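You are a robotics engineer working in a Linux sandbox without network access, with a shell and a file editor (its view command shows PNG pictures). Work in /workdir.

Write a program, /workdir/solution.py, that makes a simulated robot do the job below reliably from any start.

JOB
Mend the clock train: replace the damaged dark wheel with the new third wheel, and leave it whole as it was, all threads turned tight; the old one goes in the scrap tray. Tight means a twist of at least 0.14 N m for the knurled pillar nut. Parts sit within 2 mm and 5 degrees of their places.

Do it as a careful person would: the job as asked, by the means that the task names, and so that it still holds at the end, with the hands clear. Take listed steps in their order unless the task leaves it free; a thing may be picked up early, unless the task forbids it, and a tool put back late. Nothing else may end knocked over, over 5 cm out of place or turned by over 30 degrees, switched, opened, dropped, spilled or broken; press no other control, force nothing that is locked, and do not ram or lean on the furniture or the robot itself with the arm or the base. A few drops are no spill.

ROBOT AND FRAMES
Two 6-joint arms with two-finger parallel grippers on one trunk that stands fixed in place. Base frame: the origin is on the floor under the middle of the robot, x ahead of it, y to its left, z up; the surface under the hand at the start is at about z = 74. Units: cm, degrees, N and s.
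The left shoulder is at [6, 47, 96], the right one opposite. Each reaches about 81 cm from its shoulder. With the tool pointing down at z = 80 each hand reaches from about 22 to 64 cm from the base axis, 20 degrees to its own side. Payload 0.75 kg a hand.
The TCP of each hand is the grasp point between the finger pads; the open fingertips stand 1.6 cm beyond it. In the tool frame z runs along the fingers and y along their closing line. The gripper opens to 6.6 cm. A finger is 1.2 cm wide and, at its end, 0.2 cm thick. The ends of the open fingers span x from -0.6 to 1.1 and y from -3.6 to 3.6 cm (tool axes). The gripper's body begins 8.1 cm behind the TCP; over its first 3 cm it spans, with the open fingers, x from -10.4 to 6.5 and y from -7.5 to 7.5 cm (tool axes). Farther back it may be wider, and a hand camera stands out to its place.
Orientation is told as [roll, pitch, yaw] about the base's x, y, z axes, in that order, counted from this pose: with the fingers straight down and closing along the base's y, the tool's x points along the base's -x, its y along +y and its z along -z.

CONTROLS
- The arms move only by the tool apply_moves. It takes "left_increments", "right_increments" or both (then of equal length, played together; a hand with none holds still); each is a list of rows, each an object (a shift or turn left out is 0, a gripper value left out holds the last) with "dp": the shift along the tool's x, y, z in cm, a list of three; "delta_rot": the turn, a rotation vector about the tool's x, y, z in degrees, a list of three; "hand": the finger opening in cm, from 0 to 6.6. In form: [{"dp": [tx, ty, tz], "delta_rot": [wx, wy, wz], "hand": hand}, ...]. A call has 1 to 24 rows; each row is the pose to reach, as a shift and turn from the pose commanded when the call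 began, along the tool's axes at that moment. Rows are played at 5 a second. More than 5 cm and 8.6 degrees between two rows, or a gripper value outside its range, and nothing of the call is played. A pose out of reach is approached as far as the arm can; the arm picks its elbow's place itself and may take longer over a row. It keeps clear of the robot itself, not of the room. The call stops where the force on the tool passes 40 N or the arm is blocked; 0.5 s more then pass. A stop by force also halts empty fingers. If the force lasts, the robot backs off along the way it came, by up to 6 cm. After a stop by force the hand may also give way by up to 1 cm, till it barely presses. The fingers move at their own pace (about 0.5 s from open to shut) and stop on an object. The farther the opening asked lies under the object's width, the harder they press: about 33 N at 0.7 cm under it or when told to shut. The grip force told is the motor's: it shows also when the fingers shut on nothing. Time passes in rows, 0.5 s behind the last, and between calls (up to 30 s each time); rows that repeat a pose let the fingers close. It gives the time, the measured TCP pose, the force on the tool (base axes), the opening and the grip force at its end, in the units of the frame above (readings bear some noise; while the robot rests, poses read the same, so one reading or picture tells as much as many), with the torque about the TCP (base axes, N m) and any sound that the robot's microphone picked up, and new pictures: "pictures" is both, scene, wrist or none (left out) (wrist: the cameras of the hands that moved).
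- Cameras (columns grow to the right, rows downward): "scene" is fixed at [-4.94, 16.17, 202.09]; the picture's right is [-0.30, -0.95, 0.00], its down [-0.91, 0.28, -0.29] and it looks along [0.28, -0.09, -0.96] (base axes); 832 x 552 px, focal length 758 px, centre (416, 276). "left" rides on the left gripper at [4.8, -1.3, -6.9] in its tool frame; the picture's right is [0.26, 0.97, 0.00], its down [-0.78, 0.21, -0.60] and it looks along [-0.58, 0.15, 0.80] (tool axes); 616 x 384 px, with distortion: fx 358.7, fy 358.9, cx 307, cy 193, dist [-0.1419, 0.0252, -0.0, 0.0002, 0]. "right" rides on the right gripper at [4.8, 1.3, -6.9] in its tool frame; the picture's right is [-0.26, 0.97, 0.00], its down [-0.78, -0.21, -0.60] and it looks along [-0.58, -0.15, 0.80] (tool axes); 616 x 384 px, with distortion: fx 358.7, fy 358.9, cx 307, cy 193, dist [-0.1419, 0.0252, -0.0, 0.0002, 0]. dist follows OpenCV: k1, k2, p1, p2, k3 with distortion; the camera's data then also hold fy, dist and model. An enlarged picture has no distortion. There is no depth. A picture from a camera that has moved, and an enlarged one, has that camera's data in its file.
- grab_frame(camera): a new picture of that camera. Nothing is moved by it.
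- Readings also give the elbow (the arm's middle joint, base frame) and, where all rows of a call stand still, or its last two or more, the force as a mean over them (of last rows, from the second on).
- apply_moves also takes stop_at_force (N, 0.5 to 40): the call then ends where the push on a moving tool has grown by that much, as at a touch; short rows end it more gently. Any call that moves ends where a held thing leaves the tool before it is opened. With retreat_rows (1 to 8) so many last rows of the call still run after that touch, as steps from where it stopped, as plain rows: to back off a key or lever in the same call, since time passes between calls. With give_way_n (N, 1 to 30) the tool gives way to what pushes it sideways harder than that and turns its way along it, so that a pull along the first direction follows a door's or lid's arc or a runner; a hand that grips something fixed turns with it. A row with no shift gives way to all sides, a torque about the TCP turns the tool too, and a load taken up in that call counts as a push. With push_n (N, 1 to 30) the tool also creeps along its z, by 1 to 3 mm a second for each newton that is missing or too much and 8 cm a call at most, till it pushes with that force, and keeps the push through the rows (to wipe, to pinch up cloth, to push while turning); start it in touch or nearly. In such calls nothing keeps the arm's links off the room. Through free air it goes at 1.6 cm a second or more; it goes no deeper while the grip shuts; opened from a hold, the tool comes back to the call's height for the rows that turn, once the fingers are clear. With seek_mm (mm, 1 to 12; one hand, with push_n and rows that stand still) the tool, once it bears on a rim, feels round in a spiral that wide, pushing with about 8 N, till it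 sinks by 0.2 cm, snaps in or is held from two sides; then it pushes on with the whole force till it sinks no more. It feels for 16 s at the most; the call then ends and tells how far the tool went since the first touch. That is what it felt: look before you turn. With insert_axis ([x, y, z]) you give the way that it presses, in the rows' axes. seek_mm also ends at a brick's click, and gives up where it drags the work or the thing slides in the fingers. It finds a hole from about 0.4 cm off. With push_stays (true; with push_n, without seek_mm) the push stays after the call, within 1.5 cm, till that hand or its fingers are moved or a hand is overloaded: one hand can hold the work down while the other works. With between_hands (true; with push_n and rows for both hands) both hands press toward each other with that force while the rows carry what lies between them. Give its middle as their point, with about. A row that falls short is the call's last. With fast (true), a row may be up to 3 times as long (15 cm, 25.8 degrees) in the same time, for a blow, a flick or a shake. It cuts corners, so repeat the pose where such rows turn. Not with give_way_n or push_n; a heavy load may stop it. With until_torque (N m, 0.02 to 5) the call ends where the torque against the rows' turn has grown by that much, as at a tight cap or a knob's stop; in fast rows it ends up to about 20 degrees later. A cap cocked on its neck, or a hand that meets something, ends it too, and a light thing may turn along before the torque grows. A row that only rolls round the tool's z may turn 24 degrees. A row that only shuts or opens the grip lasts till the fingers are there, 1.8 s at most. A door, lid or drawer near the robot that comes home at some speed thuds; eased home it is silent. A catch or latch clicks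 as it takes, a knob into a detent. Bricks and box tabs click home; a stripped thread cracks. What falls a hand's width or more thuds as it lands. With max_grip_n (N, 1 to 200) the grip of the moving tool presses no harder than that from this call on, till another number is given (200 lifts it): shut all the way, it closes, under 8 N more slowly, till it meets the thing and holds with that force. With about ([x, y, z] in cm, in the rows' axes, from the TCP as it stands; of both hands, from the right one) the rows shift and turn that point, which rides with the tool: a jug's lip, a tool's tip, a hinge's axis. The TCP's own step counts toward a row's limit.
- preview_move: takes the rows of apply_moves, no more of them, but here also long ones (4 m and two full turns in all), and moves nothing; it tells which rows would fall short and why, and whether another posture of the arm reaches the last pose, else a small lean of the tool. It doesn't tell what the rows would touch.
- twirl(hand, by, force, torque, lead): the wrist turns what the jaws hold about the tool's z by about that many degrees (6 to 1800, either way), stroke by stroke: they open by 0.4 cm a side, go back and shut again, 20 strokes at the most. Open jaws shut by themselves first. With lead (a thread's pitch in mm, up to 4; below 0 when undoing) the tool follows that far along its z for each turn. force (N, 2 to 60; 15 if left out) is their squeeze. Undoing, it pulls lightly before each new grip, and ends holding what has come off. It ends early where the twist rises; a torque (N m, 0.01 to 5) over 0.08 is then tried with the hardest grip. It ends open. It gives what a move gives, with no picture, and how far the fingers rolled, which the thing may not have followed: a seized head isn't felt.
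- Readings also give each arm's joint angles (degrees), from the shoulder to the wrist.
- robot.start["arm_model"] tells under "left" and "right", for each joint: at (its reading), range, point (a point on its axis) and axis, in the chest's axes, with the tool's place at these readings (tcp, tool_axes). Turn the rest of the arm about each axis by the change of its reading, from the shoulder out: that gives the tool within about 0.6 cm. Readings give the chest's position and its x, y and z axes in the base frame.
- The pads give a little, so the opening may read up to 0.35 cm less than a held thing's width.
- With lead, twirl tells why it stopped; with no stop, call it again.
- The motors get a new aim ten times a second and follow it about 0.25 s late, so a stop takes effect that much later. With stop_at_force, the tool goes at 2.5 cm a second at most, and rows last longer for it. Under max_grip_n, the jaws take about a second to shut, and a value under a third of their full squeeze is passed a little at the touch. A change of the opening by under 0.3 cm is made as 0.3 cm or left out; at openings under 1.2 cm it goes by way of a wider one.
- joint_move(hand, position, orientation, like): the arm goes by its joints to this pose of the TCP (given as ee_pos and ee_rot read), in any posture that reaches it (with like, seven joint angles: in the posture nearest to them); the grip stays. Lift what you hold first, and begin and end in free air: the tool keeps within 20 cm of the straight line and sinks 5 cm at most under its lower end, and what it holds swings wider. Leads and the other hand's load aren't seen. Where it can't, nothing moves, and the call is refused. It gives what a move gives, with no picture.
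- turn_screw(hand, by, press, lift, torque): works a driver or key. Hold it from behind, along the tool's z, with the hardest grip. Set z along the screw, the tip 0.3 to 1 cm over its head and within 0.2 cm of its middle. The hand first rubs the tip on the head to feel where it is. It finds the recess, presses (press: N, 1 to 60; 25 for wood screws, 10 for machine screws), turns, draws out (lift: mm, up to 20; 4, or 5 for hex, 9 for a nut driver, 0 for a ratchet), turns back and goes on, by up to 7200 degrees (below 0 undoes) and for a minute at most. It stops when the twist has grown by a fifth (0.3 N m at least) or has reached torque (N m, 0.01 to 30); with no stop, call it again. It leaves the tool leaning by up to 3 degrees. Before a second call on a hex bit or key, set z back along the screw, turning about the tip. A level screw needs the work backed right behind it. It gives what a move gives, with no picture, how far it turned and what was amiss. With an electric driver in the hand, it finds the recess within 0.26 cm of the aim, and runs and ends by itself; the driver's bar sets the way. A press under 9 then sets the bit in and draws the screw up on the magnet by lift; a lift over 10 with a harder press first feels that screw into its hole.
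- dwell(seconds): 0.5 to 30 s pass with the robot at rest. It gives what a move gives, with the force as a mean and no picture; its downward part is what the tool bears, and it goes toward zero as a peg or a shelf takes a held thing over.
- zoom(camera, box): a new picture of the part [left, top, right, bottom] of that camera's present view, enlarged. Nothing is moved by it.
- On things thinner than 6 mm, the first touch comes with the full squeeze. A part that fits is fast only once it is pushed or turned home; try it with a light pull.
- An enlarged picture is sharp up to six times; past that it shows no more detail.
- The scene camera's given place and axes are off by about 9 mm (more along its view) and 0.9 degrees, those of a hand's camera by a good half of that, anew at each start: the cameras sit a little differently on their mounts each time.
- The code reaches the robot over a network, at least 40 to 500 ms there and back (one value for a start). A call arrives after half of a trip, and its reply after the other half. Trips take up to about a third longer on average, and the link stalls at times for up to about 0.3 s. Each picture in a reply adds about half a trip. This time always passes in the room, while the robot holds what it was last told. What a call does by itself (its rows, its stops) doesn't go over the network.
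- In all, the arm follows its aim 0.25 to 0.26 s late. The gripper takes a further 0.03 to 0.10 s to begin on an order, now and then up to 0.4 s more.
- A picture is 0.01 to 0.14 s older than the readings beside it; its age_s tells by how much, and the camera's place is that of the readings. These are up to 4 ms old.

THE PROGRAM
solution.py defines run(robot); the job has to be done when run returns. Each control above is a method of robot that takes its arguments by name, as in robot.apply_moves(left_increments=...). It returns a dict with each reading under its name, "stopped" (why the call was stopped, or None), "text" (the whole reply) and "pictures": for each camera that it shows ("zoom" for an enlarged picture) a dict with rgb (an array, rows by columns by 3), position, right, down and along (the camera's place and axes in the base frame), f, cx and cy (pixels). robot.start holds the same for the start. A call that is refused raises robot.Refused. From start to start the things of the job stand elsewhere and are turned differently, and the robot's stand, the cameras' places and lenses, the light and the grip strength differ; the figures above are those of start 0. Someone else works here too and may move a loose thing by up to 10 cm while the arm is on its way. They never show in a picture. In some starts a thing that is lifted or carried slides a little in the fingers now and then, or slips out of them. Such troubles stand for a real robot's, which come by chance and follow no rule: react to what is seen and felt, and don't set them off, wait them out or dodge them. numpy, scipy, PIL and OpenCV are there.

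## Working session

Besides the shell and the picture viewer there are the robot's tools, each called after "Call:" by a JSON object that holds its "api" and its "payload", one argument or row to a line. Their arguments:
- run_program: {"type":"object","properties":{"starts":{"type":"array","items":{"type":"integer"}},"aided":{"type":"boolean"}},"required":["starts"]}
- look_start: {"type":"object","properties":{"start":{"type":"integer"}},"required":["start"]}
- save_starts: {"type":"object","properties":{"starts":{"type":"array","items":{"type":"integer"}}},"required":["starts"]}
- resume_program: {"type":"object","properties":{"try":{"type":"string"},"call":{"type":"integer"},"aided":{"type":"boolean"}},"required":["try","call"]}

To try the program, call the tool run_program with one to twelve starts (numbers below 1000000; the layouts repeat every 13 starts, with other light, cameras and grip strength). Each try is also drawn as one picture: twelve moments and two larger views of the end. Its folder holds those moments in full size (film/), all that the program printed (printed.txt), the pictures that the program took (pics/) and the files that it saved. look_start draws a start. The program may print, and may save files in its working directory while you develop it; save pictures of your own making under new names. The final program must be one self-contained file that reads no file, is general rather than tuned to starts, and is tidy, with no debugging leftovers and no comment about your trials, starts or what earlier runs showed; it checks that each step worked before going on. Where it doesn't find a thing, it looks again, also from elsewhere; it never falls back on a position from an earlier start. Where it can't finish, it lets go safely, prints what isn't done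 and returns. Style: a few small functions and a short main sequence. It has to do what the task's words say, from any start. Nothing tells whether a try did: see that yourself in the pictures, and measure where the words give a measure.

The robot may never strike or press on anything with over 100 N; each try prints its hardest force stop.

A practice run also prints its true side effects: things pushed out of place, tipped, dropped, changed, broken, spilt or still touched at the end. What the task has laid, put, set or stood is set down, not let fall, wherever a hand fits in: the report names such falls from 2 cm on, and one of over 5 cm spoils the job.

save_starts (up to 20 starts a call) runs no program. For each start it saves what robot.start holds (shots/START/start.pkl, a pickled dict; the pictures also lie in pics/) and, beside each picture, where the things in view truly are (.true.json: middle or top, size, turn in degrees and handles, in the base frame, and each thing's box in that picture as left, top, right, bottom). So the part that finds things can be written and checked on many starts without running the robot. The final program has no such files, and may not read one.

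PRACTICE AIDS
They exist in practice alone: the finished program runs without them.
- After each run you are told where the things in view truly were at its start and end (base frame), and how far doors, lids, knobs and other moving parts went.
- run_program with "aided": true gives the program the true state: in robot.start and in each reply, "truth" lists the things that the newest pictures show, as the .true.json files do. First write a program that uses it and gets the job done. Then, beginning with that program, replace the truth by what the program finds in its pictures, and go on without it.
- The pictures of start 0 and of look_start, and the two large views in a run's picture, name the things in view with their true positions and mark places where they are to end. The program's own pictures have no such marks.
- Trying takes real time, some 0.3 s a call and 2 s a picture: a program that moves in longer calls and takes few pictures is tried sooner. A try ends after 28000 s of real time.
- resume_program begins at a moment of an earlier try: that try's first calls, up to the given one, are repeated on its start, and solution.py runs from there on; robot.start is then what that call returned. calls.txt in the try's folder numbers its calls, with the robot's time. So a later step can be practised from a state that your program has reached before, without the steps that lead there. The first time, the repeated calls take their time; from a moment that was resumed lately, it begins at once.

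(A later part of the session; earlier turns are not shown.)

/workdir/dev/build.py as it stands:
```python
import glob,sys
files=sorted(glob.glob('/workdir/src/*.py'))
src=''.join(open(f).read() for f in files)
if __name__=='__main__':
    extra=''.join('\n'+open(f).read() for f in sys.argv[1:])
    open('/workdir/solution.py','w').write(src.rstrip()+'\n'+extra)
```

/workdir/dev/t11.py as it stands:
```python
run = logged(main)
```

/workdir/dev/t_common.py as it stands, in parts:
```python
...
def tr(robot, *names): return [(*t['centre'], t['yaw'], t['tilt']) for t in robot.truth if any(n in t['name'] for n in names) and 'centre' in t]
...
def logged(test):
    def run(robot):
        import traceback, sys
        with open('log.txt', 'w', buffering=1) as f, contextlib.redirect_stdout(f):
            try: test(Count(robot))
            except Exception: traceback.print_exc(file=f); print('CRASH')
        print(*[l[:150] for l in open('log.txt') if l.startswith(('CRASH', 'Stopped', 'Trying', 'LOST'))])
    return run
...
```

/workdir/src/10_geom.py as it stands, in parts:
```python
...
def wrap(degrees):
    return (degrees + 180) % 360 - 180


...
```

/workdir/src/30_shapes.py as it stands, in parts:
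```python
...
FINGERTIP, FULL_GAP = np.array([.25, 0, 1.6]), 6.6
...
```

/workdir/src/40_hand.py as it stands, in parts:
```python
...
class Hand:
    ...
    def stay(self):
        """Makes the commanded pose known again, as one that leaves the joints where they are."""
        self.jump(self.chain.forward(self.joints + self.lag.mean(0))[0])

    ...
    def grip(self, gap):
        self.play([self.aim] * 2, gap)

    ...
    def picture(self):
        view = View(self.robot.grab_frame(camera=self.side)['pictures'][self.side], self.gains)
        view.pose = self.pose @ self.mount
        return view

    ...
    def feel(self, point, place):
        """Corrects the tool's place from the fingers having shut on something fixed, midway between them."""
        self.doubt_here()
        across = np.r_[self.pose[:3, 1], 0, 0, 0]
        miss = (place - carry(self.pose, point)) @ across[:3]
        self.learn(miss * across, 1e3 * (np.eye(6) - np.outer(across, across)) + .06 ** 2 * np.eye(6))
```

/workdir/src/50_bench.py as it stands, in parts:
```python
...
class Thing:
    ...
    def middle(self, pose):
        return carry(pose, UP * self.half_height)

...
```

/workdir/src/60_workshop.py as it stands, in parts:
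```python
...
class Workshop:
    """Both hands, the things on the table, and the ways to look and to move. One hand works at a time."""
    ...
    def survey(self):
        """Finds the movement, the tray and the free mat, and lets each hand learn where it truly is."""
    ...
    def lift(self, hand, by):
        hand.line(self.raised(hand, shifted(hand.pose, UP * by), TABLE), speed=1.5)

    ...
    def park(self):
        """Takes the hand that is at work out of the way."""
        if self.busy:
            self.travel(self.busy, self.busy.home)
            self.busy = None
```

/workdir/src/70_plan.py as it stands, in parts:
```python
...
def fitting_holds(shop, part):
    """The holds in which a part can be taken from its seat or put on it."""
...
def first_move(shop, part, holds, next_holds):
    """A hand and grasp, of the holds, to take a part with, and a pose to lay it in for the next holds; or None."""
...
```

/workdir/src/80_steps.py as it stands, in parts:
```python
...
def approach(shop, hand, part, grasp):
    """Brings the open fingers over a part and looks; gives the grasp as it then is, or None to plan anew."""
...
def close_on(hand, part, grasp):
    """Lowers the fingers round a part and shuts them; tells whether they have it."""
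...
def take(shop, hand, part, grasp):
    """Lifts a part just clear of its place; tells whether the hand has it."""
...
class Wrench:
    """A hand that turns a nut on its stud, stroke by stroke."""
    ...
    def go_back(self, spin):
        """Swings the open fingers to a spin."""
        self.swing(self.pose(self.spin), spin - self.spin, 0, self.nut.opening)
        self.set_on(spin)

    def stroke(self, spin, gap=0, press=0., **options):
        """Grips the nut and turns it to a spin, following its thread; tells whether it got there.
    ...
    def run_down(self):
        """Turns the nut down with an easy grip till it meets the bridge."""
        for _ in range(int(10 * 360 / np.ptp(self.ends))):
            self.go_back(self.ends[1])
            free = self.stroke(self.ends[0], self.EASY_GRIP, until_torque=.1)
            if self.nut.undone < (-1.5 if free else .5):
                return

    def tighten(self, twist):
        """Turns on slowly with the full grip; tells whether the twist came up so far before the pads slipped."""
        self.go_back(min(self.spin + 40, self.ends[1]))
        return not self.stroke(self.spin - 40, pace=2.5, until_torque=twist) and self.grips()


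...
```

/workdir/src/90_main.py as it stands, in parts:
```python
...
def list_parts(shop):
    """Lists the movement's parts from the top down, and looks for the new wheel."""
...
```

Call:
{"api": "run_program", "payload": {
  "starts": [188,189,190,191,192,197,198,184],
  "aided": true
}}

```text
start 188: the program ran to its end; ended at 434 s after 257 calls; force stops 0; side effects: none; picture: runs/067_start188/film.png
truly, at the start (base frame, cm): spring barrel middle [38.5, 8.2, 78.9], turned -90.0 degrees; centre wheel middle [38.5, 4.5, 78.9], turned -90.0 degrees; third wheel middle [47.5, 6.8, 75.7], turned -34.0 degrees; escape wheel middle [38.5, -1.6, 78.9], turned -90.0 degrees; train bridge middle [38.5, 4.0, 81.8], turned -90.0 degrees; knurled pillar nut middle [38.5, 12.7, 82.7], turned -90.0 degrees; knurled pillar nut middle [38.5, -4.7, 82.7], turned -90.0 degrees; damaged dark wheel middle [38.5, 1.2, 78.9], turned -90.0 degrees; scrap top [35.5, -16.5, 74.4], turned -90.0 degrees; wheel block middle [36.0, 23.0, 75.0], turned -90.0 degrees; scrap tray middle [35.5, -16.5, 75.2], turned -90.0 degrees; leaflet middle [67.4, 8.0, 87.3], turned -86.0 degrees; sweep hand middle [25.5, 43.5, 76.1], turned -90.0 degrees; long clock hand middle [25.9, 49.0, 76.0], turned -90.0 degrees; glazed clock bezel middle [42.0, 54.5, 74.7], turned -90.0 degrees; hands board middle [25.7, 53.0, 75.0], turned -90.0 degrees
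truly, at the end (base frame, cm): spring barrel middle [38.5, 8.2, 78.9], turned -90.0 degrees; centre wheel middle [38.5, 4.5, 78.9], turned -90.0 degrees; third wheel middle [47.5, 6.8, 75.7], turned -34.0 degrees; escape wheel middle [38.5, -1.6, 78.9], turned -90.0 degrees; train bridge middle [38.5, 4.0, 81.8], turned -90.0 degrees; knurled pillar nut middle [38.5, 12.7, 82.7], turned -57.0 degrees; knurled pillar nut middle [38.5, -4.7, 82.7], turned -90.0 degrees; damaged dark wheel middle [38.5, 1.2, 78.9], turned -90.0 degrees; scrap top [35.5, -16.5, 74.4], turned -90.0 degrees; glazed clock bezel middle [42.0, 54.5, 74.7], turned -90.0 degrees; long clock hand middle [25.9, 49.0, 76.0], turned -90.0 degrees; hour stud middle [27.9, 59.8, 76.1], turned -90.0 degrees; sweep hand middle [25.5, 43.5, 76.1], turned -90.0 degrees; short clock hand middle [25.0, 54.5, 76.0], turned -90.0 degrees; hands board middle [25.7, 53.0, 75.0], turned -90.0 degrees; hour stud middle [23.5, 59.8, 76.1], turned -90.0 degrees

start 189: the program ran to its end; ended at 525 s after 304 calls; force stops 0; side effects: none; picture: runs/067_start189/film.png
truly, at the start (base frame, cm): spring barrel middle [50.7, -10.8, 78.9], turned -135.0 degrees; centre wheel middle [48.1, -13.5, 78.9], turned -135.0 degrees; third wheel middle [42.4, -2.4, 75.7], turned -130.0 degrees; escape wheel middle [43.8, -17.8, 78.9], turned -135.0 degrees; train bridge middle [47.7, -13.8, 81.8], turned -135.0 degrees; knurled pillar nut middle [53.9, -7.6, 82.7], turned -135.0 degrees; knurled pillar nut middle [41.6, -19.9, 82.7], turned -135.0 degrees; damaged dark wheel middle [45.8, -15.8, 78.9], turned -135.0 degrees; scrap top [36.9, -27.3, 74.4], turned 47.0 degrees; scrap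 tray middle [36.9, -27.3, 75.2], turned 47.0 degrees; leaflet middle [73.2, -25.6, 87.3], turned -136.0 degrees; wheel block middle [59.4, 1.4, 75.0], turned -135.0 degrees
truly, at the end (base frame, cm): spring barrel middle [50.7, -10.8, 78.9], turned -135.0 degrees; centre wheel middle [48.1, -13.5, 78.9], turned -135.0 degrees; third wheel middle [42.4, -2.4, 75.7], turned -130.0 degrees; escape wheel middle [43.8, -17.8, 78.9], turned -135.0 degrees; train bridge middle [47.7, -13.8, 81.8], turned -135.0 degrees; knurled pillar nut middle [53.9, -7.6, 82.7], turned -146.0 degrees; knurled pillar nut middle [41.6, -19.9, 82.7], turned -135.0 degrees; damaged dark wheel middle [45.8, -15.8, 78.9], turned -135.0 degrees; scrap top [36.9, -27.3, 74.4], turned 47.0 degrees; scrap tray middle [36.9, -27.3, 75.2], turned 47.0 degrees

start 190: the program ran to its end; ended at 534 s after 323 calls; force stops 0; side effects: none; picture: runs/067_start190/film.png
truly, at the start (base frame, cm): spring barrel middle [50.7, -10.8, 78.9], turned -135.0 degrees; centre wheel middle [48.1, -13.5, 78.9], turned -135.0 degrees; third wheel middle [32.9, -16.9, 75.7], turned -64.0 degrees; escape wheel middle [43.8, -17.8, 78.9], turned -135.0 degrees; train bridge middle [47.7, -13.8, 81.8], turned -135.0 degrees; knurled pillar nut middle [53.9, -7.6, 82.7], turned -135.0 degrees; knurled pillar nut middle [41.6, -19.9, 82.7], turned -135.0 degrees; damaged dark wheel middle [45.8, -15.8, 78.9], turned -135.0 degrees; scrap top [31.1, -26.2, 74.4], turned -135.0 degrees; scrap tray middle [31.1, -26.2, 75.2], turned -135.0 degrees; leaflet middle [59.1, -30.3, 87.3], turned -133.0 degrees; wheel block middle [59.4, 1.4, 75.0], turned -135.0 degrees
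truly, at the end (base frame, cm): spring barrel middle [50.7, -10.8, 78.9], turned -135.0 degrees; centre wheel middle [48.1, -13.5, 78.9], turned -135.0 degrees; third wheel middle [32.9, -16.9, 75.7], turned -64.0 degrees; escape wheel middle [43.8, -17.8, 78.9], turned -135.0 degrees; train bridge middle [47.7, -13.8, 81.8], turned -135.0 degrees; knurled pillar nut middle [53.9, -7.6, 82.7], turned -89.0 degrees; knurled pillar nut middle [41.6, -19.9, 82.7], turned -135.0 degrees; damaged dark wheel middle [45.8, -15.8, 78.9], turned -135.0 degrees; scrap top [31.1, -26.2, 74.4], turned -135.0 degrees; leaflet middle [59.1, -30.3, 87.3], turned -133.0 degrees; scrap tray middle [31.1, -26.2, 75.2], turned -135.0 degrees

start 191: the program ran to its end; ended at 553 s after 300 calls; force stops 0; side effects: none; picture: runs/067_start191/film.png
truly, at the start (base frame, cm): spring barrel middle [50.7, -10.8, 78.9], turned -135.0 degrees; centre wheel middle [48.1, -13.5, 78.9], turned -135.0 degrees; third wheel middle [38.3, -9.0, 75.7], turned -97.0 degrees; escape wheel middle [43.8, -17.8, 78.9], turned -135.0 degrees; train bridge middle [47.7, -13.8, 81.8], turned -135.0 degrees; knurled pillar nut middle [53.9, -7.6, 82.7], turned -135.0 degrees; knurled pillar nut middle [41.6, -19.9, 82.7], turned -135.0 degrees; damaged dark wheel middle [45.8, -15.8, 78.9], turned -135.0 degrees; scrap top [36.3, -27.9, 74.4], turned 133.0 degrees; scrap tray middle [36.3, -27.9, 75.2], turned 133.0 degrees; wheel block middle [59.4, 1.4, 75.0], turned -135.0 degrees; leaflet middle [73.2, -24.6, 87.3], turned -150.0 degrees; sweep hand middle [66.5, 23.3, 76.1], turned -135.0 degrees
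truly, at the end (base frame, cm): spring barrel middle [50.7, -10.8, 78.9], turned -135.0 degrees; centre wheel middle [48.1, -13.5, 78.9], turned -135.0 degrees; third wheel middle [38.3, -9.0, 75.7], turned -97.0 degrees; escape wheel middle [43.8, -17.8, 78.9], turned -135.0 degrees; train bridge middle [47.7, -13.8, 81.8], turned -135.0 degrees; knurled pillar nut middle [53.9, -7.6, 82.7], turned -149.0 degrees; knurled pillar nut middle [41.6, -19.9, 82.7], turned -135.0 degrees; damaged dark wheel middle [45.8, -15.8, 78.9], turned -135.0 degrees; scrap top [36.3, -27.9, 74.4], turned 133.0 degrees; scrap tray middle [36.3, -27.9, 75.2], turned 133.0 degrees

start 192: the program ran to its end; ended at 747 s after 393 calls; force stops 0; side effects: none; picture: runs/067_start192/film.png
truly, at the start (base frame, cm): spring barrel middle [54.2, -7.3, 78.9], turned -135.0 degrees; centre wheel middle [51.6, -9.9, 78.9], turned -135.0 degrees; third wheel middle [51.5, 0.7, 75.8], turned 143.0 degrees; escape wheel middle [47.3, -14.2, 78.9], turned -135.0 degrees; train bridge middle [51.3, -10.3, 81.8], turned -135.0 degrees; knurled pillar nut middle [57.4, -4.1, 82.7], turned -135.0 degrees; knurled pillar nut middle [45.1, -16.4, 82.7], turned -135.0 degrees; damaged dark wheel middle [49.3, -12.2, 78.9], turned -135.0 degrees; scrap top [34.6, -22.6, 74.4], turned -135.0 degrees; scrap tray middle [34.6, -22.6, 75.2], turned -135.0 degrees; leaflet middle [70.8, -20.6, 87.3], turned -127.0 degrees; wheel block middle [62.9, 4.9, 75.0], turned -135.0 degrees
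truly, at the end (base frame, cm): spring barrel middle [54.2, -7.3, 78.9], turned -135.0 degrees; centre wheel middle [51.6, -9.9, 78.9], turned -135.0 degrees; third wheel middle [51.5, 0.7, 75.8], turned 143.0 degrees; escape wheel middle [47.3, -14.2, 78.9], turned -135.0 degrees; train bridge middle [51.3, -10.3, 81.8], turned -135.0 degrees; knurled pillar nut middle [57.4, -4.1, 82.7], turned -127.0 degrees; knurled pillar nut middle [45.1, -16.4, 82.7], turned -135.0 degrees; damaged dark wheel middle [49.3, -12.2, 78.9], turned -135.0 degrees; scrap top [34.6, -22.6, 74.4], turned -135.0 degrees; scrap tray middle [34.6, -22.6, 75.2], turned -135.0 degrees

start 197: the program ran to its end; ended at 604 s after 370 calls; force stops 0; side effects: none; picture: runs/067_start197/film.png
truly, at the start (base frame, cm): spring barrel middle [54.2, -7.3, 78.9], turned -135.0 degrees; centre wheel middle [51.6, -9.9, 78.9], turned -135.0 degrees; third wheel middle [50.6, 18.2, 75.7], turned 56.0 degrees; escape wheel middle [47.3, -14.2, 78.9], turned -135.0 degrees; train bridge middle [51.3, -10.3, 81.8], turned -135.0 degrees; knurled pillar nut middle [57.4, -4.1, 82.7], turned -135.0 degrees; knurled pillar nut middle [45.1, -16.4, 82.7], turned -135.0 degrees; damaged dark wheel middle [49.3, -12.2, 78.9], turned -135.0 degrees; scrap top [34.6, -22.6, 74.4], turned -135.0 degrees; scrap tray middle [34.6, -22.6, 75.2], turned -135.0 degrees; wheel block middle [55.7, 10.5, 75.0], turned -129.0 degrees
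truly, at the end (base frame, cm): spring barrel middle [54.2, -7.3, 78.9], turned -135.0 degrees; centre wheel middle [51.6, -9.9, 78.9], turned -135.0 degrees; third wheel middle [50.6, 18.2, 75.7], turned 56.0 degrees; escape wheel middle [47.3, -14.2, 78.9], turned -135.0 degrees; train bridge middle [51.3, -10.3, 81.8], turned -135.0 degrees; knurled pillar nut middle [57.4, -4.1, 82.7], turned -123.0 degrees; knurled pillar nut middle [45.1, -16.4, 82.7], turned -135.0 degrees; damaged dark wheel middle [49.3, -12.2, 78.9], turned -135.0 degrees; scrap top [34.6, -22.6, 74.4], turned -135.0 degrees; scrap tray middle [34.6, -22.6, 75.2], turned -135.0 degrees

start 198: the program ran to its end; ended at 562 s after 332 calls; force stops 0; side effects: none; picture: runs/067_start198/film.png
truly, at the start (base frame, cm): spring barrel middle [54.2, -7.3, 78.9], turned -135.0 degrees; centre wheel middle [51.6, -9.9, 78.9], turned -135.0 degrees; third wheel middle [49.4, 7.2, 75.7], turned -51.0 degrees; escape wheel middle [47.3, -14.2, 78.9], turned -135.0 degrees; train bridge middle [51.3, -10.3, 81.8], turned -135.0 degrees; knurled pillar nut middle [57.4, -4.1, 82.7], turned -135.0 degrees; knurled pillar nut middle [45.1, -16.4, 82.7], turned -135.0 degrees; damaged dark wheel middle [49.3, -12.2, 78.9], turned -135.0 degrees; scrap top [34.6, -22.6, 74.4], turned -135.0 degrees; scrap tray middle [34.6, -22.6, 75.2], turned -135.0 degrees; wheel block middle [62.9, 4.9, 75.0], turned -135.0 degrees; leaflet middle [69.9, -27.8, 87.3], turned -116.0 degrees
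truly, at the end (base frame, cm): spring barrel middle [54.2, -7.3, 78.9], turned -135.0 degrees; centre wheel middle [51.6, -9.9, 78.9], turned -135.0 degrees; third wheel middle [49.4, 7.2, 75.7], turned -51.0 degrees; escape wheel middle [47.3, -14.2, 78.9], turned -135.0 degrees; train bridge middle [51.3, -10.3, 81.8], turned -135.0 degrees; knurled pillar nut middle [57.4, -4.1, 82.7], turned -155.0 degrees; knurled pillar nut middle [45.1, -16.4, 82.7], turned -135.0 degrees; damaged dark wheel middle [49.3, -12.2, 78.9], turned -135.0 degrees; scrap top [34.6, -22.6, 74.4], turned -135.0 degrees; leaflet middle [69.9, -27.8, 87.3], turned -116.0 degrees; scrap tray middle [34.6, -22.6, 75.2], turned -135.0 degrees

start 184: the program ran to its end; ended at 646 s after 368 calls; force stops 0; side effects: none; picture: runs/067_start184/film.png
truly, at the start (base frame, cm): spring barrel middle [54.2, -7.3, 78.9], turned -135.0 degrees; centre wheel middle [51.6, -9.9, 78.9], turned -135.0 degrees; third wheel middle [50.6, 18.2, 75.7], turned 56.0 degrees; escape wheel middle [47.3, -14.2, 78.9], turned -135.0 degrees; train bridge middle [51.3, -10.3, 81.8], turned -135.0 degrees; knurled pillar nut middle [57.4, -4.1, 82.7], turned -135.0 degrees; knurled pillar nut middle [45.1, -16.4, 82.7], turned -135.0 degrees; damaged dark wheel middle [49.3, -12.2, 78.9], turned -135.0 degrees; scrap top [34.6, -22.6, 74.4], turned -135.0 degrees; scrap tray middle [34.6, -22.6, 75.2], turned -135.0 degrees; leaflet middle [72.5, -24.0, 87.3], turned -151.0 degrees; wheel block middle [55.6, 10.5, 75.0], turned -129.0 degrees
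truly, at the end (base frame, cm): spring barrel middle [54.2, -7.3, 78.9], turned -135.0 degrees; centre wheel middle [51.6, -9.9, 78.9], turned -135.0 degrees; third wheel middle [50.6, 18.2, 75.7], turned 56.0 degrees; escape wheel middle [47.3, -14.2, 78.9], turned -135.0 degrees; train bridge middle [51.3, -10.3, 81.8], turned -135.0 degrees; knurled pillar nut middle [57.4, -4.1, 82.7], turned -79.0 degrees; knurled pillar nut middle [45.1, -16.4, 82.7], turned -135.0 degrees; damaged dark wheel middle [49.3, -12.2, 78.9], turned -135.0 degrees; scrap top [34.6, -22.6, 74.4], turned -135.0 degrees; scrap tray middle [34.6, -22.6, 75.2], turned -135.0 degrees
```

```bash
cd /workdir && cp keep/final_063.py solution.py; for d in runs/067_start*; do echo $d; grep -h -E "PROBE|CRASH|Error|tighten" $d/log.txt | cut -c1-300; done
```

```text
runs/067_start184
PROBE old lean 37 sq 32 gap 2.04 -0.01/0 -0.04/3 -0.07/5 -0.08/9 -0.01/12 -0.05/15 -0.02/18 -0.04/21 0.04/24 0.03/28 -0.01/30 -0.06/33 -0.04/37 -0.04/40 -0.08/43 -0.06/46
   tighten True 0.24 T [-0.24  0.13  0.02] axial 0.15 (57.4, -4.1, 82.7, -73.0, 0) (57.4, -4.1, 82.7, -78.0, 0)
PROBE new lean 37 sq 33 gap 2.04 -0.01/1 -0.10/3 -0.06/6 -0.11/9 -0.07/12 -0.06/15 -0.03/19 -0.06/22 -0.06/25 -0.04/28 -0.05/32 -0.07/35 -0.06/38 -0.05/42 -0.06/44 -0.06/48 -0.06/51 -0.05/54 -0.03/57
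PROBE new lean 37 sq 33 gap 2.04 0.03/55 0.00/52 0.08/49 0.04/46 0.12/43 0.03/40 0.06/38 0.03/35 0.06/32 0.05/29 0.01/26 0.03/23 0.01/20 0.03/17 0.11/14 0.09/11 0.14/9 0.11/7 0.13/5 0.17/2 0.20/0 0.16/-1
runs/067_start188
PROBE old lean 0 sq 24 gap 2.05 0.05/0 -0.08/0 -0.04/1 -0.09/4 -0.09/7 -0.04/10 -0.05/13 -0.02/16 -0.08/19 -0.07/22 -0.06/25 -0.06/28 -0.08/31 -0.09/34 -0.04/37 -0.03/40
   tighten False 0.21 T [0.03 0.14 0.18] axial 0.18 (38.5, 12.7, 82.7, -52.0, 0) (38.5, 12.7, 82.7, -57.0, 0)
   tighten True 0.15 T [ 0.03 -0.07  0.01] axial 0.01 (38.5, 12.7, 82.7, -57.0, 0) (38.5, 12.7, 82.7, -57.0, 0)
PROBE new lean 0 sq 24 gap 2.05 0.09/0 -0.08/0 -0.05/0 -0.13/1 -0.14/1 -0.09/4 -0.11/6 -0.08/9 -0.09/13 -0.05/15 -0.09/19 -0.02/21 -0.05/25 -0.06/28 -0.06/31 -0.06/34 -0.06/37 -0.03/40 -0.05/43
PROBE new lean 0 sq 24 gap 2.09 0.05/40 0.06/37 0.06/35 0.08/31 0.06/28 0.05/26 0.05/23 0.08/20 0.12/17 0.06/14 0.13/11 0.11/9 0.12/7 0.19/5 0.11/3 0.16/2 0.23/1 0.19/0 0.16/0 0.15/0 0.18/0 0.11/0
runs/067_start189
PROBE old lean 30 sq 25 gap 2.07 0.04/0 -0.08/3 -0.05/6 -0.08/10 -0.08/12 -0.05/15 0.00/18 -0.01/22 -0.08/25 -0.06/28 -0.07/31 -0.04/34 -0.04/37 -0.09/40 -0.05/43 -0.01/46
   tighten True 0.22 T [ 0.11 -0.2   0.01] axial 0.03 (53.9, -7.6, 82.7, -138.0, 0) (53.9, -7.6, 82.7, -140.0, 0)
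PROBE new lean 30 sq 25 gap 2.05 -0.03/0 -0.14/1 -0.05/1 -0.09/1 -0.08/2 -0.02/2 -0.08/2 -0.08/4 -0.03/7 -0.08/10 -0.06/13 -0.07/16 -0.02/19 -0.05/22 -0.06/24 -0.04/28 -0.06/30 -0.07/34 -0.06/36
PROBE new lean 30 sq 25 gap 2.07 0.06/33 0.10/31 0.06/27 0.02/24 0.04/21 0.07/18 0.07/15 0.04/12 0.11/10 0.07/7 0.13/4 0.10/1 0.13/-1 0.13/-4 0.14/-5 0.13/-5 0.16/-6 0.18/-6 0.16/-6 0.06/-6 0.14/-6 0.15/-6
runs/067_start190
PROBE old lean 23 sq 33 gap 2.04 0.00/1 -0.10/4 -0.11/7 -0.07/10 -0.05/13 -0.06/16 -0.04/19 -0.04/22 -0.07/25 0.03/29 -0.04/31 -0.03/35 0.00/38 -0.06/41 -0.02/44 -0.03/47
   tighten True 0.24 T [0.09 0.1  0.04] axial -0.00 (53.9, -7.6, 82.7, -79.0, 0) (53.9, -7.6, 82.7, -84.0, 0)
PROBE new lean 23 sq 33 gap 2.04 0.04/0 -0.12/0 -0.05/0 -0.10/0 -0.02/1 -0.13/1 -0.11/1 -0.09/3 -0.08/6 -0.10/9 -0.02/12 -0.03/15 -0.01/18 0.00/21 -0.05/24 -0.06/27 -0.03/30 0.00/33 -0.01/36
PROBE new lean 23 sq 33 gap 2.07 0.03/33 0.04/30 0.03/27 0.03/24 0.07/21 0.09/19 0.07/16 0.04/13 0.05/10 0.08/7 0.08/5 0.09/3 0.16/1 0.16/-1 0.17/-3 0.16/-4 0.18/-4 0.17/-4 0.14/-5 0.17/-5 0.15/-5 0.09/-5
runs/067_start191
PROBE old lean 23 sq 33 gap 2.04 0.01/0 -0.04/3 -0.09/6 -0.06/9 -0.05/13 -0.04/16 -0.06/19 -0.04/22 -0.01/25 -0.07/28 -0.09/31 -0.04/34 -0.06/37 -0.09/40 -0.06/44 -0.07/47
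   tighten True 0.24 T [-0.02 -0.09  0.02] axial 0.05 (53.9, -7.6, 82.7, -141.0, 0) (53.9, -7.6, 82.7, -146.0, 0)
PROBE new lean 23 sq 33 gap 2.04 0.03/0 -0.11/1 -0.08/1 -0.05/1 -0.02/1 -0.09/1 -0.12/2 -0.05/4 -0.11/7 -0.06/10 -0.05/13 -0.11/16 -0.06/19 -0.05/22 -0.05/25 0.00/28 -0.05/31 -0.09/34 -0.11/37
PROBE new lean 23 sq 33 gap 2.06 0.04/35 0.06/31 0.07/29 0.09/26 0.09/23 0.09/20 0.06/17 0.07/14 0.08/11 0.09/9 0.07/7 0.16/4 0.14/2 0.11/1 0.19/-1 0.19/-2 0.16/-2 0.12/-3 0.10/-3 0.12/-3 0.13/-3 0.06/-3
runs/067_start192
PROBE old lean 37 sq 33 gap 2.04 -0.01/0 -0.04/4 -0.06/7 -0.05/10 -0.04/13 -0.06/16 -0.03/19 -0.02/22 -0.03/26 -0.05/29 -0.08/32 -0.05/36 -0.08/38 -0.06/42 -0.05/45 -0.05/48
   tighten True 0.24 T [-0.17  0.    0.14] axial 0.21 (57.4, -4.1, 82.7, -117.0, 0) (57.4, -4.1, 82.7, -124.0, 0)
PROBE new lean 37 sq 33 gap 2.04 0.13/0 -0.08/0 -0.08/0 -0.06/1 -0.09/4 -0.03/6 -0.06/9 -0.10/12 -0.07/15 -0.03/18 0.01/21 -0.03/24 -0.04/27 -0.05/30 -0.03/33 -0.05/37 -0.04/40 -0.05/43 -0.08/46
PROBE new lean 37 sq 33 gap 2.08 0.05/43 0.05/40 0.10/38 0.06/35 0.09/32 0.08/29 0.06/26 0.10/23 0.02/20 0.03/17 0.01/14 0.04/12 0.08/9 0.10/6 0.07/4 0.07/2 0.17/1 0.18/-1 0.18/-2 0.16/-2 0.16/-2 0.15/-3
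runs/067_start197
PROBE old lean 37 sq 28 gap 2.04 -0.03/0 -0.13/3 -0.07/6 -0.08/10 -0.03/13 -0.06/16 -0.03/19 0.02/22 -0.03/25 -0.06/28 -0.07/31 -0.04/34 0.04/38 -0.06/41 -0.03/44 -0.06/47
   tighten True 0.24 T [-0.1  -0.03  0.03] axial 0.07 (57.4, -4.1, 82.7, -120.0, 0) (57.4, -4.1, 82.7, -123.0, 0)
PROBE new lean 37 sq 28 gap 2.04 0.09/0 -0.05/0 -0.11/0 -0.11/1 -0.08/4 -0.07/6 -0.06/9 -0.04/13 -0.07/15 -0.02/19 -0.08/22 -0.09/25 -0.06/28 -0.07/31 -0.07/34 -0.08/37 -0.04/40 -0.06/43 -0.09/46
PROBE new lean 37 sq 28 gap 2.09 0.01/43 0.04/40 0.00/37 0.04/35 0.11/31 0.05/28 -0.02/25 0.04/23 -0.01/20 0.03/17 0.09/14 0.04/11 0.10/9 0.11/7 0.15/5 0.17/3 0.07/1 0.15/0 0.17/0 0.17/0 0.11/0 0.07/0
runs/067_start198
PROBE old lean 37 sq 33 gap 2.03 0.02/0 -0.08/3 -0.08/6 -0.05/9 -0.05/12 -0.06/16 -0.03/19 0.02/22 -0.07/25 -0.07/28 -0.06/31 -0.06/35 -0.02/37 -0.06/41 -0.05/44 -0.10/46
   tighten True 0.24 T [ 0.15 -0.12 -0.1 ] axial -0.07 (57.4, -4.1, 82.7, -148.0, 0) (57.4, -4.1, 82.7, -152.0, 0)
PROBE new lean 37 sq 34 gap 2.03 0.05/0 -0.08/0 -0.09/0 -0.10/0 -0.07/1 -0.07/3 -0.06/6 -0.05/9 -0.06/13 -0.08/16 -0.09/19 -0.06/22 -0.02/25 -0.03/28 -0.07/31 -0.09/34 -0.06/37 -0.02/40 -0.07/43
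PROBE new lean 37 sq 34 gap 2.08 0.09/41 0.05/38 0.05/35 0.05/32 -0.01/29 0.07/26 0.05/23 0.07/20 0.06/18 0.06/15 0.07/12 0.09/9 0.10/7 0.14/5 0.14/2 0.15/1 0.14/-1 0.16/-2 0.20/-3 0.16/-3 0.09/-3 0.19/-3
```

```bash
cd /workdir; cat > dev/t23.py <<'EOF'
# angle (from the untouched state, tighter = more) at which each torque stop comes; and where the usual tightening ends
def session(w, nut, calibrate):
    hand, grasp, _ = first_move(w, nut, fitting_holds(w, nut), fitting_holds(w, nut))
    close_on(hand, nut, approach(w, hand, nut, grasp)); s = Wrench(w, hand, nut); hand.feel(FINGERTIP, nut.middle(nut.seated))
    near = lambda: (hand.picture(), min(tr(hand.robot, 'nut') or [(0, 0, 0, 0)], key=lambda t: np.linalg.norm(t[:2] - nut.seat[:2, 3])))[1][3]
    a0 = near(); a = lambda: int(wrap(a0 - near())); mid = np.mean(s.ends)
    def loosen():
        for _ in range(3):
            s.go_back(mid - 25); s.stroke(mid + 25)
            if a() < -25: break
        nut.undone = -a() / 360
    if calibrate:
        loosen(); out = [a()]
        for T in (.03, .06, .1, .14, .18, .22, .26, .3, .36):
            s.go_back(min(mid + 40, s.ends[1])); hand.grip(0); r = s.stroke(s.spin - (70 if T < .1 else 25), pace=1, until_torque=T); out.append('%.2f:%d%s' % (T, a(), '!' * r))
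        print('CURVE lean', s.lean, 'sq', round(hand.squeeze), *out)
        if s.lean == 0:
            out = []
            for T in (.14, .2):
                loosen(); s.go_back(mid + 20); r = hand.robot.twirl(hand=hand.side, by=120, torque=T, force=15); hand.take(r); hand.stay(); out.append('%.2f:%d' % (T, a()))
            print('TWIRL', *out)
    out = []
    for _ in range(2):
        loosen()
        for twist in [np.clip(.009 * hand.squeeze, .17, .24)] + [.15] * 4:
            s.run_down(); out.append('down %d' % a()); r = s.tighten(twist); out.append('%.2f:%d%s' % (twist, a(), '!' * (not r)))
            if r: break
        s.go_back(min(s.spin + 40, s.ends[1])); hand.grip(0); s.stroke(s.spin - 25, pace=2.5); out.append('slip %d |' % a())
    print('USUAL lean', s.lean, 'sq', round(hand.squeeze), *out)
    hand.grip(nut.opening); w.lift(hand, 5)
def test(robot):
    w = Workshop(robot); w.survey(); list_parts(w)
    session(w, w.parts[1], True); session(w, w.parts[0], True)
    w.park()
run = logged(test)
EOF
python3 dev/build.py dev/t_common.py dev/t11.py dev/t23.py
```

```text
(no output)
```

Call:
{"api": "run_program", "payload": {
  "starts": [188,189,191,192,197,183],
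  "aided": true
}}

```text
start 188: the program ran to its end; ended at 523 s after 311 calls; force stops 0; side effects: none; picture: runs/068_start188/film.png
truly, at the start (base frame, cm): spring barrel middle [38.5, 8.2, 78.9], turned -90.0 degrees; centre wheel middle [38.5, 4.5, 78.9], turned -90.0 degrees; third wheel middle [47.5, 6.8, 75.7], turned -34.0 degrees; escape wheel middle [38.5, -1.6, 78.9], turned -90.0 degrees; train bridge middle [38.5, 4.0, 81.8], turned -90.0 degrees; knurled pillar nut middle [38.5, 12.7, 82.7], turned -90.0 degrees; knurled pillar nut middle [38.5, -4.7, 82.7], turned -90.0 degrees; damaged dark wheel middle [38.5, 1.2, 78.9], turned -90.0 degrees; scrap top [35.5, -16.5, 74.4], turned -90.0 degrees; wheel block middle [36.0, 23.0, 75.0], turned -90.0 degrees; scrap tray middle [35.5, -16.5, 75.2], turned -90.0 degrees; leaflet middle [67.4, 8.0, 87.3], turned -86.0 degrees; sweep hand middle [25.5, 43.5, 76.1], turned -90.0 degrees; long clock hand middle [25.9, 49.0, 76.0], turned -90.0 degrees; glazed clock bezel middle [42.0, 54.5, 74.7], turned -90.0 degrees; hands board middle [25.7, 53.0, 75.0], turned -90.0 degrees
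truly, at the end (base frame, cm): spring barrel middle [38.5, 8.2, 78.9], turned -90.0 degrees; centre wheel middle [38.5, 4.5, 78.9], turned -90.0 degrees; third wheel middle [47.5, 6.8, 75.7], turned -34.0 degrees; escape wheel middle [38.5, -1.6, 78.9], turned -90.0 degrees; train bridge middle [38.5, 4.0, 81.8], turned -90.0 degrees; knurled pillar nut middle [38.5, 12.7, 82.7], turned -100.0 degrees; knurled pillar nut middle [38.5, -4.7, 82.7], turned -97.0 degrees; damaged dark wheel middle [38.5, 1.2, 78.9], turned -90.0 degrees; scrap top [35.5, -16.5, 74.4], turned -90.0 degrees; glazed clock bezel middle [42.0, 54.5, 74.7], turned -90.0 degrees; long clock hand middle [25.9, 49.0, 76.0], turned -90.0 degrees; hour stud middle [27.9, 59.8, 76.1], turned -90.0 degrees; sweep hand middle [25.5, 43.5, 76.1], turned -90.0 degrees; short clock hand middle [25.0, 54.5, 76.0], turned -90.0 degrees; hands board middle [25.7, 53.0, 75.0], turned -90.0 degrees; hour stud middle [23.5, 59.8, 76.1], turned -90.0 degrees

start 189: the program ran to its end; ended at 434 s after 268 calls; force stops 0; side effects: none; picture: runs/068_start189/film.png
truly, at the start (base frame, cm): spring barrel middle [50.7, -10.8, 78.9], turned -135.0 degrees; centre wheel middle [48.1, -13.5, 78.9], turned -135.0 degrees; third wheel middle [42.4, -2.4, 75.7], turned -130.0 degrees; escape wheel middle [43.8, -17.8, 78.9], turned -135.0 degrees; train bridge middle [47.7, -13.8, 81.8], turned -135.0 degrees; knurled pillar nut middle [53.9, -7.6, 82.7], turned -135.0 degrees; knurled pillar nut middle [41.6, -19.9, 82.7], turned -135.0 degrees; damaged dark wheel middle [45.8, -15.8, 78.9], turned -135.0 degrees; scrap top [36.9, -27.3, 74.4], turned 47.0 degrees; scrap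 tray middle [36.9, -27.3, 75.2], turned 47.0 degrees; leaflet middle [73.2, -25.6, 87.3], turned -136.0 degrees; wheel block middle [59.4, 1.4, 75.0], turned -135.0 degrees
truly, at the end (base frame, cm): spring barrel middle [50.7, -10.8, 78.9], turned -135.0 degrees; centre wheel middle [48.1, -13.5, 78.9], turned -135.0 degrees; third wheel middle [42.4, -2.4, 75.7], turned -130.0 degrees; escape wheel middle [43.8, -17.8, 78.9], turned -135.0 degrees; train bridge middle [47.7, -13.8, 81.8], turned -135.0 degrees; knurled pillar nut middle [53.9, -7.6, 82.7], turned -146.0 degrees; knurled pillar nut middle [41.6, -19.9, 82.7], turned -146.0 degrees; damaged dark wheel middle [45.8, -15.8, 78.9], turned -135.0 degrees; scrap top [36.9, -27.3, 74.4], turned 47.0 degrees; scrap tray middle [36.9, -27.3, 75.2], turned 47.0 degrees

start 191: the program ran to its end; ended at 490 s after 286 calls; force stops 0; side effects: none; picture: runs/068_start191/film.png
truly, at the start (base frame, cm): spring barrel middle [50.7, -10.8, 78.9], turned -135.0 degrees; centre wheel middle [48.1, -13.5, 78.9], turned -135.0 degrees; third wheel middle [38.3, -9.0, 75.7], turned -97.0 degrees; escape wheel middle [43.8, -17.8, 78.9], turned -135.0 degrees; train bridge middle [47.7, -13.8, 81.8], turned -135.0 degrees; knurled pillar nut middle [53.9, -7.6, 82.7], turned -135.0 degrees; knurled pillar nut middle [41.6, -19.9, 82.7], turned -135.0 degrees; damaged dark wheel middle [45.8, -15.8, 78.9], turned -135.0 degrees; scrap top [36.3, -27.9, 74.4], turned 133.0 degrees; scrap tray middle [36.3, -27.9, 75.2], turned 133.0 degrees; wheel block middle [59.4, 1.4, 75.0], turned -135.0 degrees; leaflet middle [73.2, -24.6, 87.3], turned -150.0 degrees; sweep hand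 middle [66.5, 23.3, 76.1], turned -135.0 degrees
truly, at the end (base frame, cm): spring barrel middle [50.7, -10.8, 78.9], turned -135.0 degrees; centre wheel middle [48.1, -13.5, 78.9], turned -135.0 degrees; third wheel middle [38.3, -9.0, 75.7], turned -97.0 degrees; escape wheel middle [43.8, -17.8, 78.9], turned -135.0 degrees; train bridge middle [47.7, -13.8, 81.8], turned -135.0 degrees; knurled pillar nut middle [53.9, -7.6, 82.7], turned -148.0 degrees; knurled pillar nut middle [41.6, -19.9, 82.7], turned -146.0 degrees; damaged dark wheel middle [45.8, -15.8, 78.9], turned -135.0 degrees; scrap top [36.3, -27.9, 74.4], turned 133.0 degrees; scrap tray middle [36.3, -27.9, 75.2], turned 133.0 degrees

start 192: the program ran to its end; ended at 516 s after 276 calls; force stops 0; side effects: none; picture: runs/068_start192/film.png
truly, at the start (base frame, cm): spring barrel middle [54.2, -7.3, 78.9], turned -135.0 degrees; centre wheel middle [51.6, -9.9, 78.9], turned -135.0 degrees; third wheel middle [51.5, 0.7, 75.8], turned 143.0 degrees; escape wheel middle [47.3, -14.2, 78.9], turned -135.0 degrees; train bridge middle [51.3, -10.3, 81.8], turned -135.0 degrees; knurled pillar nut middle [57.4, -4.1, 82.7], turned -135.0 degrees; knurled pillar nut middle [45.1, -16.4, 82.7], turned -135.0 degrees; damaged dark wheel middle [49.3, -12.2, 78.9], turned -135.0 degrees; scrap top [34.6, -22.6, 74.4], turned -135.0 degrees; scrap tray middle [34.6, -22.6, 75.2], turned -135.0 degrees; leaflet middle [70.8, -20.6, 87.3], turned -127.0 degrees; wheel block middle [62.9, 4.9, 75.0], turned -135.0 degrees
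truly, at the end (base frame, cm): spring barrel middle [54.2, -7.3, 78.9], turned -135.0 degrees; centre wheel middle [51.6, -9.9, 78.9], turned -135.0 degrees; third wheel middle [51.5, 0.7, 75.8], turned 143.0 degrees; escape wheel middle [47.3, -14.2, 78.9], turned -135.0 degrees; train bridge middle [51.3, -10.3, 81.8], turned -135.0 degrees; knurled pillar nut middle [57.4, -4.1, 82.7], turned -148.0 degrees; knurled pillar nut middle [45.1, -16.4, 82.7], turned -147.0 degrees; damaged dark wheel middle [49.3, -12.2, 78.9], turned -135.0 degrees; scrap top [34.6, -22.6, 74.4], turned -135.0 degrees; scrap tray middle [34.6, -22.6, 75.2], turned -135.0 degrees

start 197: the program ran to its end; ended at 462 s after 293 calls; force stops 0; side effects: none; picture: runs/068_start197/film.png
truly, at the start (base frame, cm): spring barrel middle [54.2, -7.3, 78.9], turned -135.0 degrees; centre wheel middle [51.6, -9.9, 78.9], turned -135.0 degrees; third wheel middle [50.6, 18.2, 75.7], turned 56.0 degrees; escape wheel middle [47.3, -14.2, 78.9], turned -135.0 degrees; train bridge middle [51.3, -10.3, 81.8], turned -135.0 degrees; knurled pillar nut middle [57.4, -4.1, 82.7], turned -135.0 degrees; knurled pillar nut middle [45.1, -16.4, 82.7], turned -135.0 degrees; damaged dark wheel middle [49.3, -12.2, 78.9], turned -135.0 degrees; scrap top [34.6, -22.6, 74.4], turned -135.0 degrees; scrap tray middle [34.6, -22.6, 75.2], turned -135.0 degrees; wheel block middle [55.7, 10.5, 75.0], turned -129.0 degrees
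truly, at the end (base frame, cm): spring barrel middle [54.2, -7.3, 78.9], turned -135.0 degrees; centre wheel middle [51.6, -9.9, 78.9], turned -135.0 degrees; third wheel middle [50.6, 18.2, 75.7], turned 56.0 degrees; escape wheel middle [47.3, -14.2, 78.9], turned -135.0 degrees; train bridge middle [51.3, -10.3, 81.8], turned -135.0 degrees; knurled pillar nut middle [57.4, -4.1, 82.7], turned -147.0 degrees; knurled pillar nut middle [45.1, -16.4, 82.7], turned -146.0 degrees; damaged dark wheel middle [49.3, -12.2, 78.9], turned -135.0 degrees; scrap top [34.6, -22.6, 74.4], turned -135.0 degrees; scrap tray middle [34.6, -22.6, 75.2], turned -135.0 degrees

start 183: the program ran to its end; ended at 501 s after 289 calls; force stops 1, the hardest at 40 N; side effects: none; picture: runs/068_start183/film.png
truly, at the start (base frame, cm): spring barrel middle [38.5, 8.2, 78.9], turned -90.0 degrees; centre wheel middle [38.5, 4.5, 78.9], turned -90.0 degrees; third wheel middle [46.3, -2.5, 75.8], turned 167.0 degrees; escape wheel middle [38.5, -1.6, 78.9], turned -90.0 degrees; train bridge middle [38.5, 4.0, 81.8], turned -90.0 degrees; knurled pillar nut middle [38.5, 12.7, 82.7], turned -90.0 degrees; knurled pillar nut middle [38.5, -4.7, 82.7], turned -90.0 degrees; damaged dark wheel middle [38.5, 1.2, 78.9], turned -90.0 degrees; scrap top [35.5, -16.5, 74.4], turned -90.0 degrees; scrap tray middle [35.5, -16.5, 75.2], turned -90.0 degrees; wheel block middle [36.0, 23.0, 75.0], turned -90.0 degrees; leaflet middle [68.1, 7.6, 87.3], turned -86.0 degrees; sweep hand middle [25.5, 43.5, 76.1], turned -90.0 degrees
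truly, at the end (base frame, cm): spring barrel middle [38.5, 8.2, 78.9], turned -90.0 degrees; centre wheel middle [38.5, 4.5, 78.9], turned -90.0 degrees; third wheel middle [46.3, -2.5, 75.8], turned 167.0 degrees; escape wheel middle [38.5, -1.6, 78.9], turned -90.0 degrees; train bridge middle [38.5, 4.0, 81.8], turned -90.0 degrees; knurled pillar nut middle [38.5, 12.7, 82.7], turned -99.0 degrees; knurled pillar nut middle [38.5, -4.7, 82.7], turned -97.0 degrees; damaged dark wheel middle [38.5, 1.2, 78.9], turned -90.0 degrees; scrap top [35.5, -16.5, 74.4], turned -90.0 degrees; glazed clock bezel middle [42.0, 54.5, 74.7], turned -90.0 degrees; long clock hand middle [25.9, 49.0, 76.0], turned -90.0 degrees; sweep hand middle [25.5, 43.5, 76.1], turned -90.0 degrees; short clock hand middle [25.0, 54.5, 76.0], turned -90.0 degrees; hands board middle [25.7, 53.0, 75.0], turned -90.0 degrees; wheel block middle [36.0, 23.0, 75.0], turned -90.0 degrees; leaflet middle [66.4, 73.5, 87.3], turned -90.0 degrees
```

```bash
cd /workdir && cp keep/final_063.py solution.py; for d in runs/068_start*; do echo $d; grep -h -E "CURVE|USUAL|TWIRL|CRASH|Error|crack" $d/log.txt | cut -c1-300; done; grep -h ">>" runs/068_start188/log.txt | sort | uniq -c | sort -rn | cut -c1-260 | head -8
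```

```text
runs/068_start183
CURVE lean 0 sq 20 -49 0.03:4 0.06:4 0.10:4 0.14:4 0.18:4 0.22:7 0.26:9! 0.30:11! 0.36:12!
TWIRL 0.14:6 0.20:5
USUAL lean 0 sq 20 down 2 0.17:5 slip 8 | down 3 0.18:4 slip 8 |
CURVE lean 0 sq 20 -49 0.03:6 0.06:6 0.10:6 0.14:6 0.18:7 0.22:9 0.26:11! 0.30:13! 0.36:14!
TWIRL 0.14:-7 0.20:7
USUAL lean 0 sq 20 down 6 0.18:8 slip 9 | down 5 0.18:7 slip 9 |
runs/068_start188
CURVE lean 0 sq 25 -49 0.03:-3 0.06:-2 0.10:-1 0.14:1 0.18:5 0.22:8 0.26:10! 0.30:11! 0.36:12!
TWIRL 0.14:4 0.20:4
USUAL lean 0 sq 24 down -15 0.21:7 slip 9 | down 3 0.22:6 slip 7 |
CURVE lean 0 sq 24 -49 0.03:3 0.06:3 0.10:4 0.14:5 0.18:7 0.22:10! 0.26:12! 0.30:14! 0.36:15!
TWIRL 0.14:2 0.20:4
USUAL lean 0 sq 24 down 4 0.21:10! down 10 0.15:10 slip 11 | down 4 0.22:10! down 9 0.15:9 slip 10 |
runs/068_start189
CURVE lean 0 sq 25 -49 0.03:5! 0.06:5 0.10:5 0.14:5 0.18:6 0.22:7 0.26:11! 0.30:13! 0.36:14!
TWIRL 0.14:5 0.20:7
USUAL lean 0 sq 26 down 4 0.23:8 slip 11 | down 6 0.22:8 slip 11 |
CURVE lean 30 sq 25 -50 0.03:-1 0.06:-1 0.10:-1 0.14:1 0.18:14! 0.22:16! 0.26:17! 0.30:18! 0.36:18!
USUAL lean 30 sq 25 down 16 0.22:16 slip 17 | down 5 0.22:9 slip 11 |
runs/068_start191
CURVE lean 0 sq 33 -49 0.03:-47 0.06:6! 0.10:6 0.14:6 0.18:7 0.22:9 0.26:12! 0.30:14! 0.36:15!
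TWIRL 0.14:3 0.20:4
USUAL lean 0 sq 33 down 6 0.24:10 slip 12 | down 3 0.24:9 slip 12 |
CURVE lean 23 sq 33 -50 0.03:-46 0.06:7! 0.10:7 0.14:11 0.18:13 0.22:13 0.26:14! 0.30:15! 0.36:16!
USUAL lean 23 sq 33 down 6 0.24:12! down 12 0.15:12 slip 12 | down 3 0.24:12! down 12 0.15:12 slip 13 |
runs/068_start192
CURVE lean 0 sq 33 -49 0.03:-4 0.06:-3 0.10:0 0.14:1 0.18:3 0.22:7 0.26:10 0.30:12! 0.36:14!
TWIRL 0.14:3 0.20:4
USUAL lean 0 sq 33 down 7 0.24:8 slip 11 | down 5 0.24:8 slip 12 |
CURVE lean 37 sq 33 -50 0.03:-4 0.06:-3 0.10:-1 0.14:5 0.18:13! 0.22:14! 0.26:15! 0.30:16! 0.36:17!
USUAL lean 37 sq 32 down 8 0.24:10 slip 14 | down 8 0.24:12 slip 13 |
runs/068_start197
CURVE lean 0 sq 28 -47 0.03:6 0.06:6 0.10:6 0.14:6 0.18:6 0.22:8 0.26:11! 0.30:12! 0.36:14!
TWIRL 0.14:4 0.20:4
USUAL lean 0 sq 28 down 6 0.24:9 slip 11 | down 4 0.24:10 slip 11 |
CURVE lean 37 sq 28 -50 0.03:-54 0.06:-47 0.10:-22! 0.14:-4! 0.18:5 0.22:12! 0.26:14! 0.30:15! 0.36:16!
USUAL lean 37 sq 28 down 14 0.24:15 slip 15 | down 7 0.24:9 slip 12 |
      6    >> stopped in row 4 (left hand): the torque grew by the amount asked
      3    >> fingers rolled: 120.0 | strokes: 2
      2    >> stopped in row 8 (right hand): the torque grew by the amount asked
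      2    >> stopped in row 6 (left hand): the torque grew by the amount asked
      2    >> stopped in row 18 (right hand): the torque grew by the amount asked
      1    >> stopped in row 7 (right hand): the torque grew by the amount asked
      1    >> stopped in row 6 (right hand): the torque grew by the amount asked
      1    >> stopped in row 5 (right hand): the torque grew by the amount asked
```

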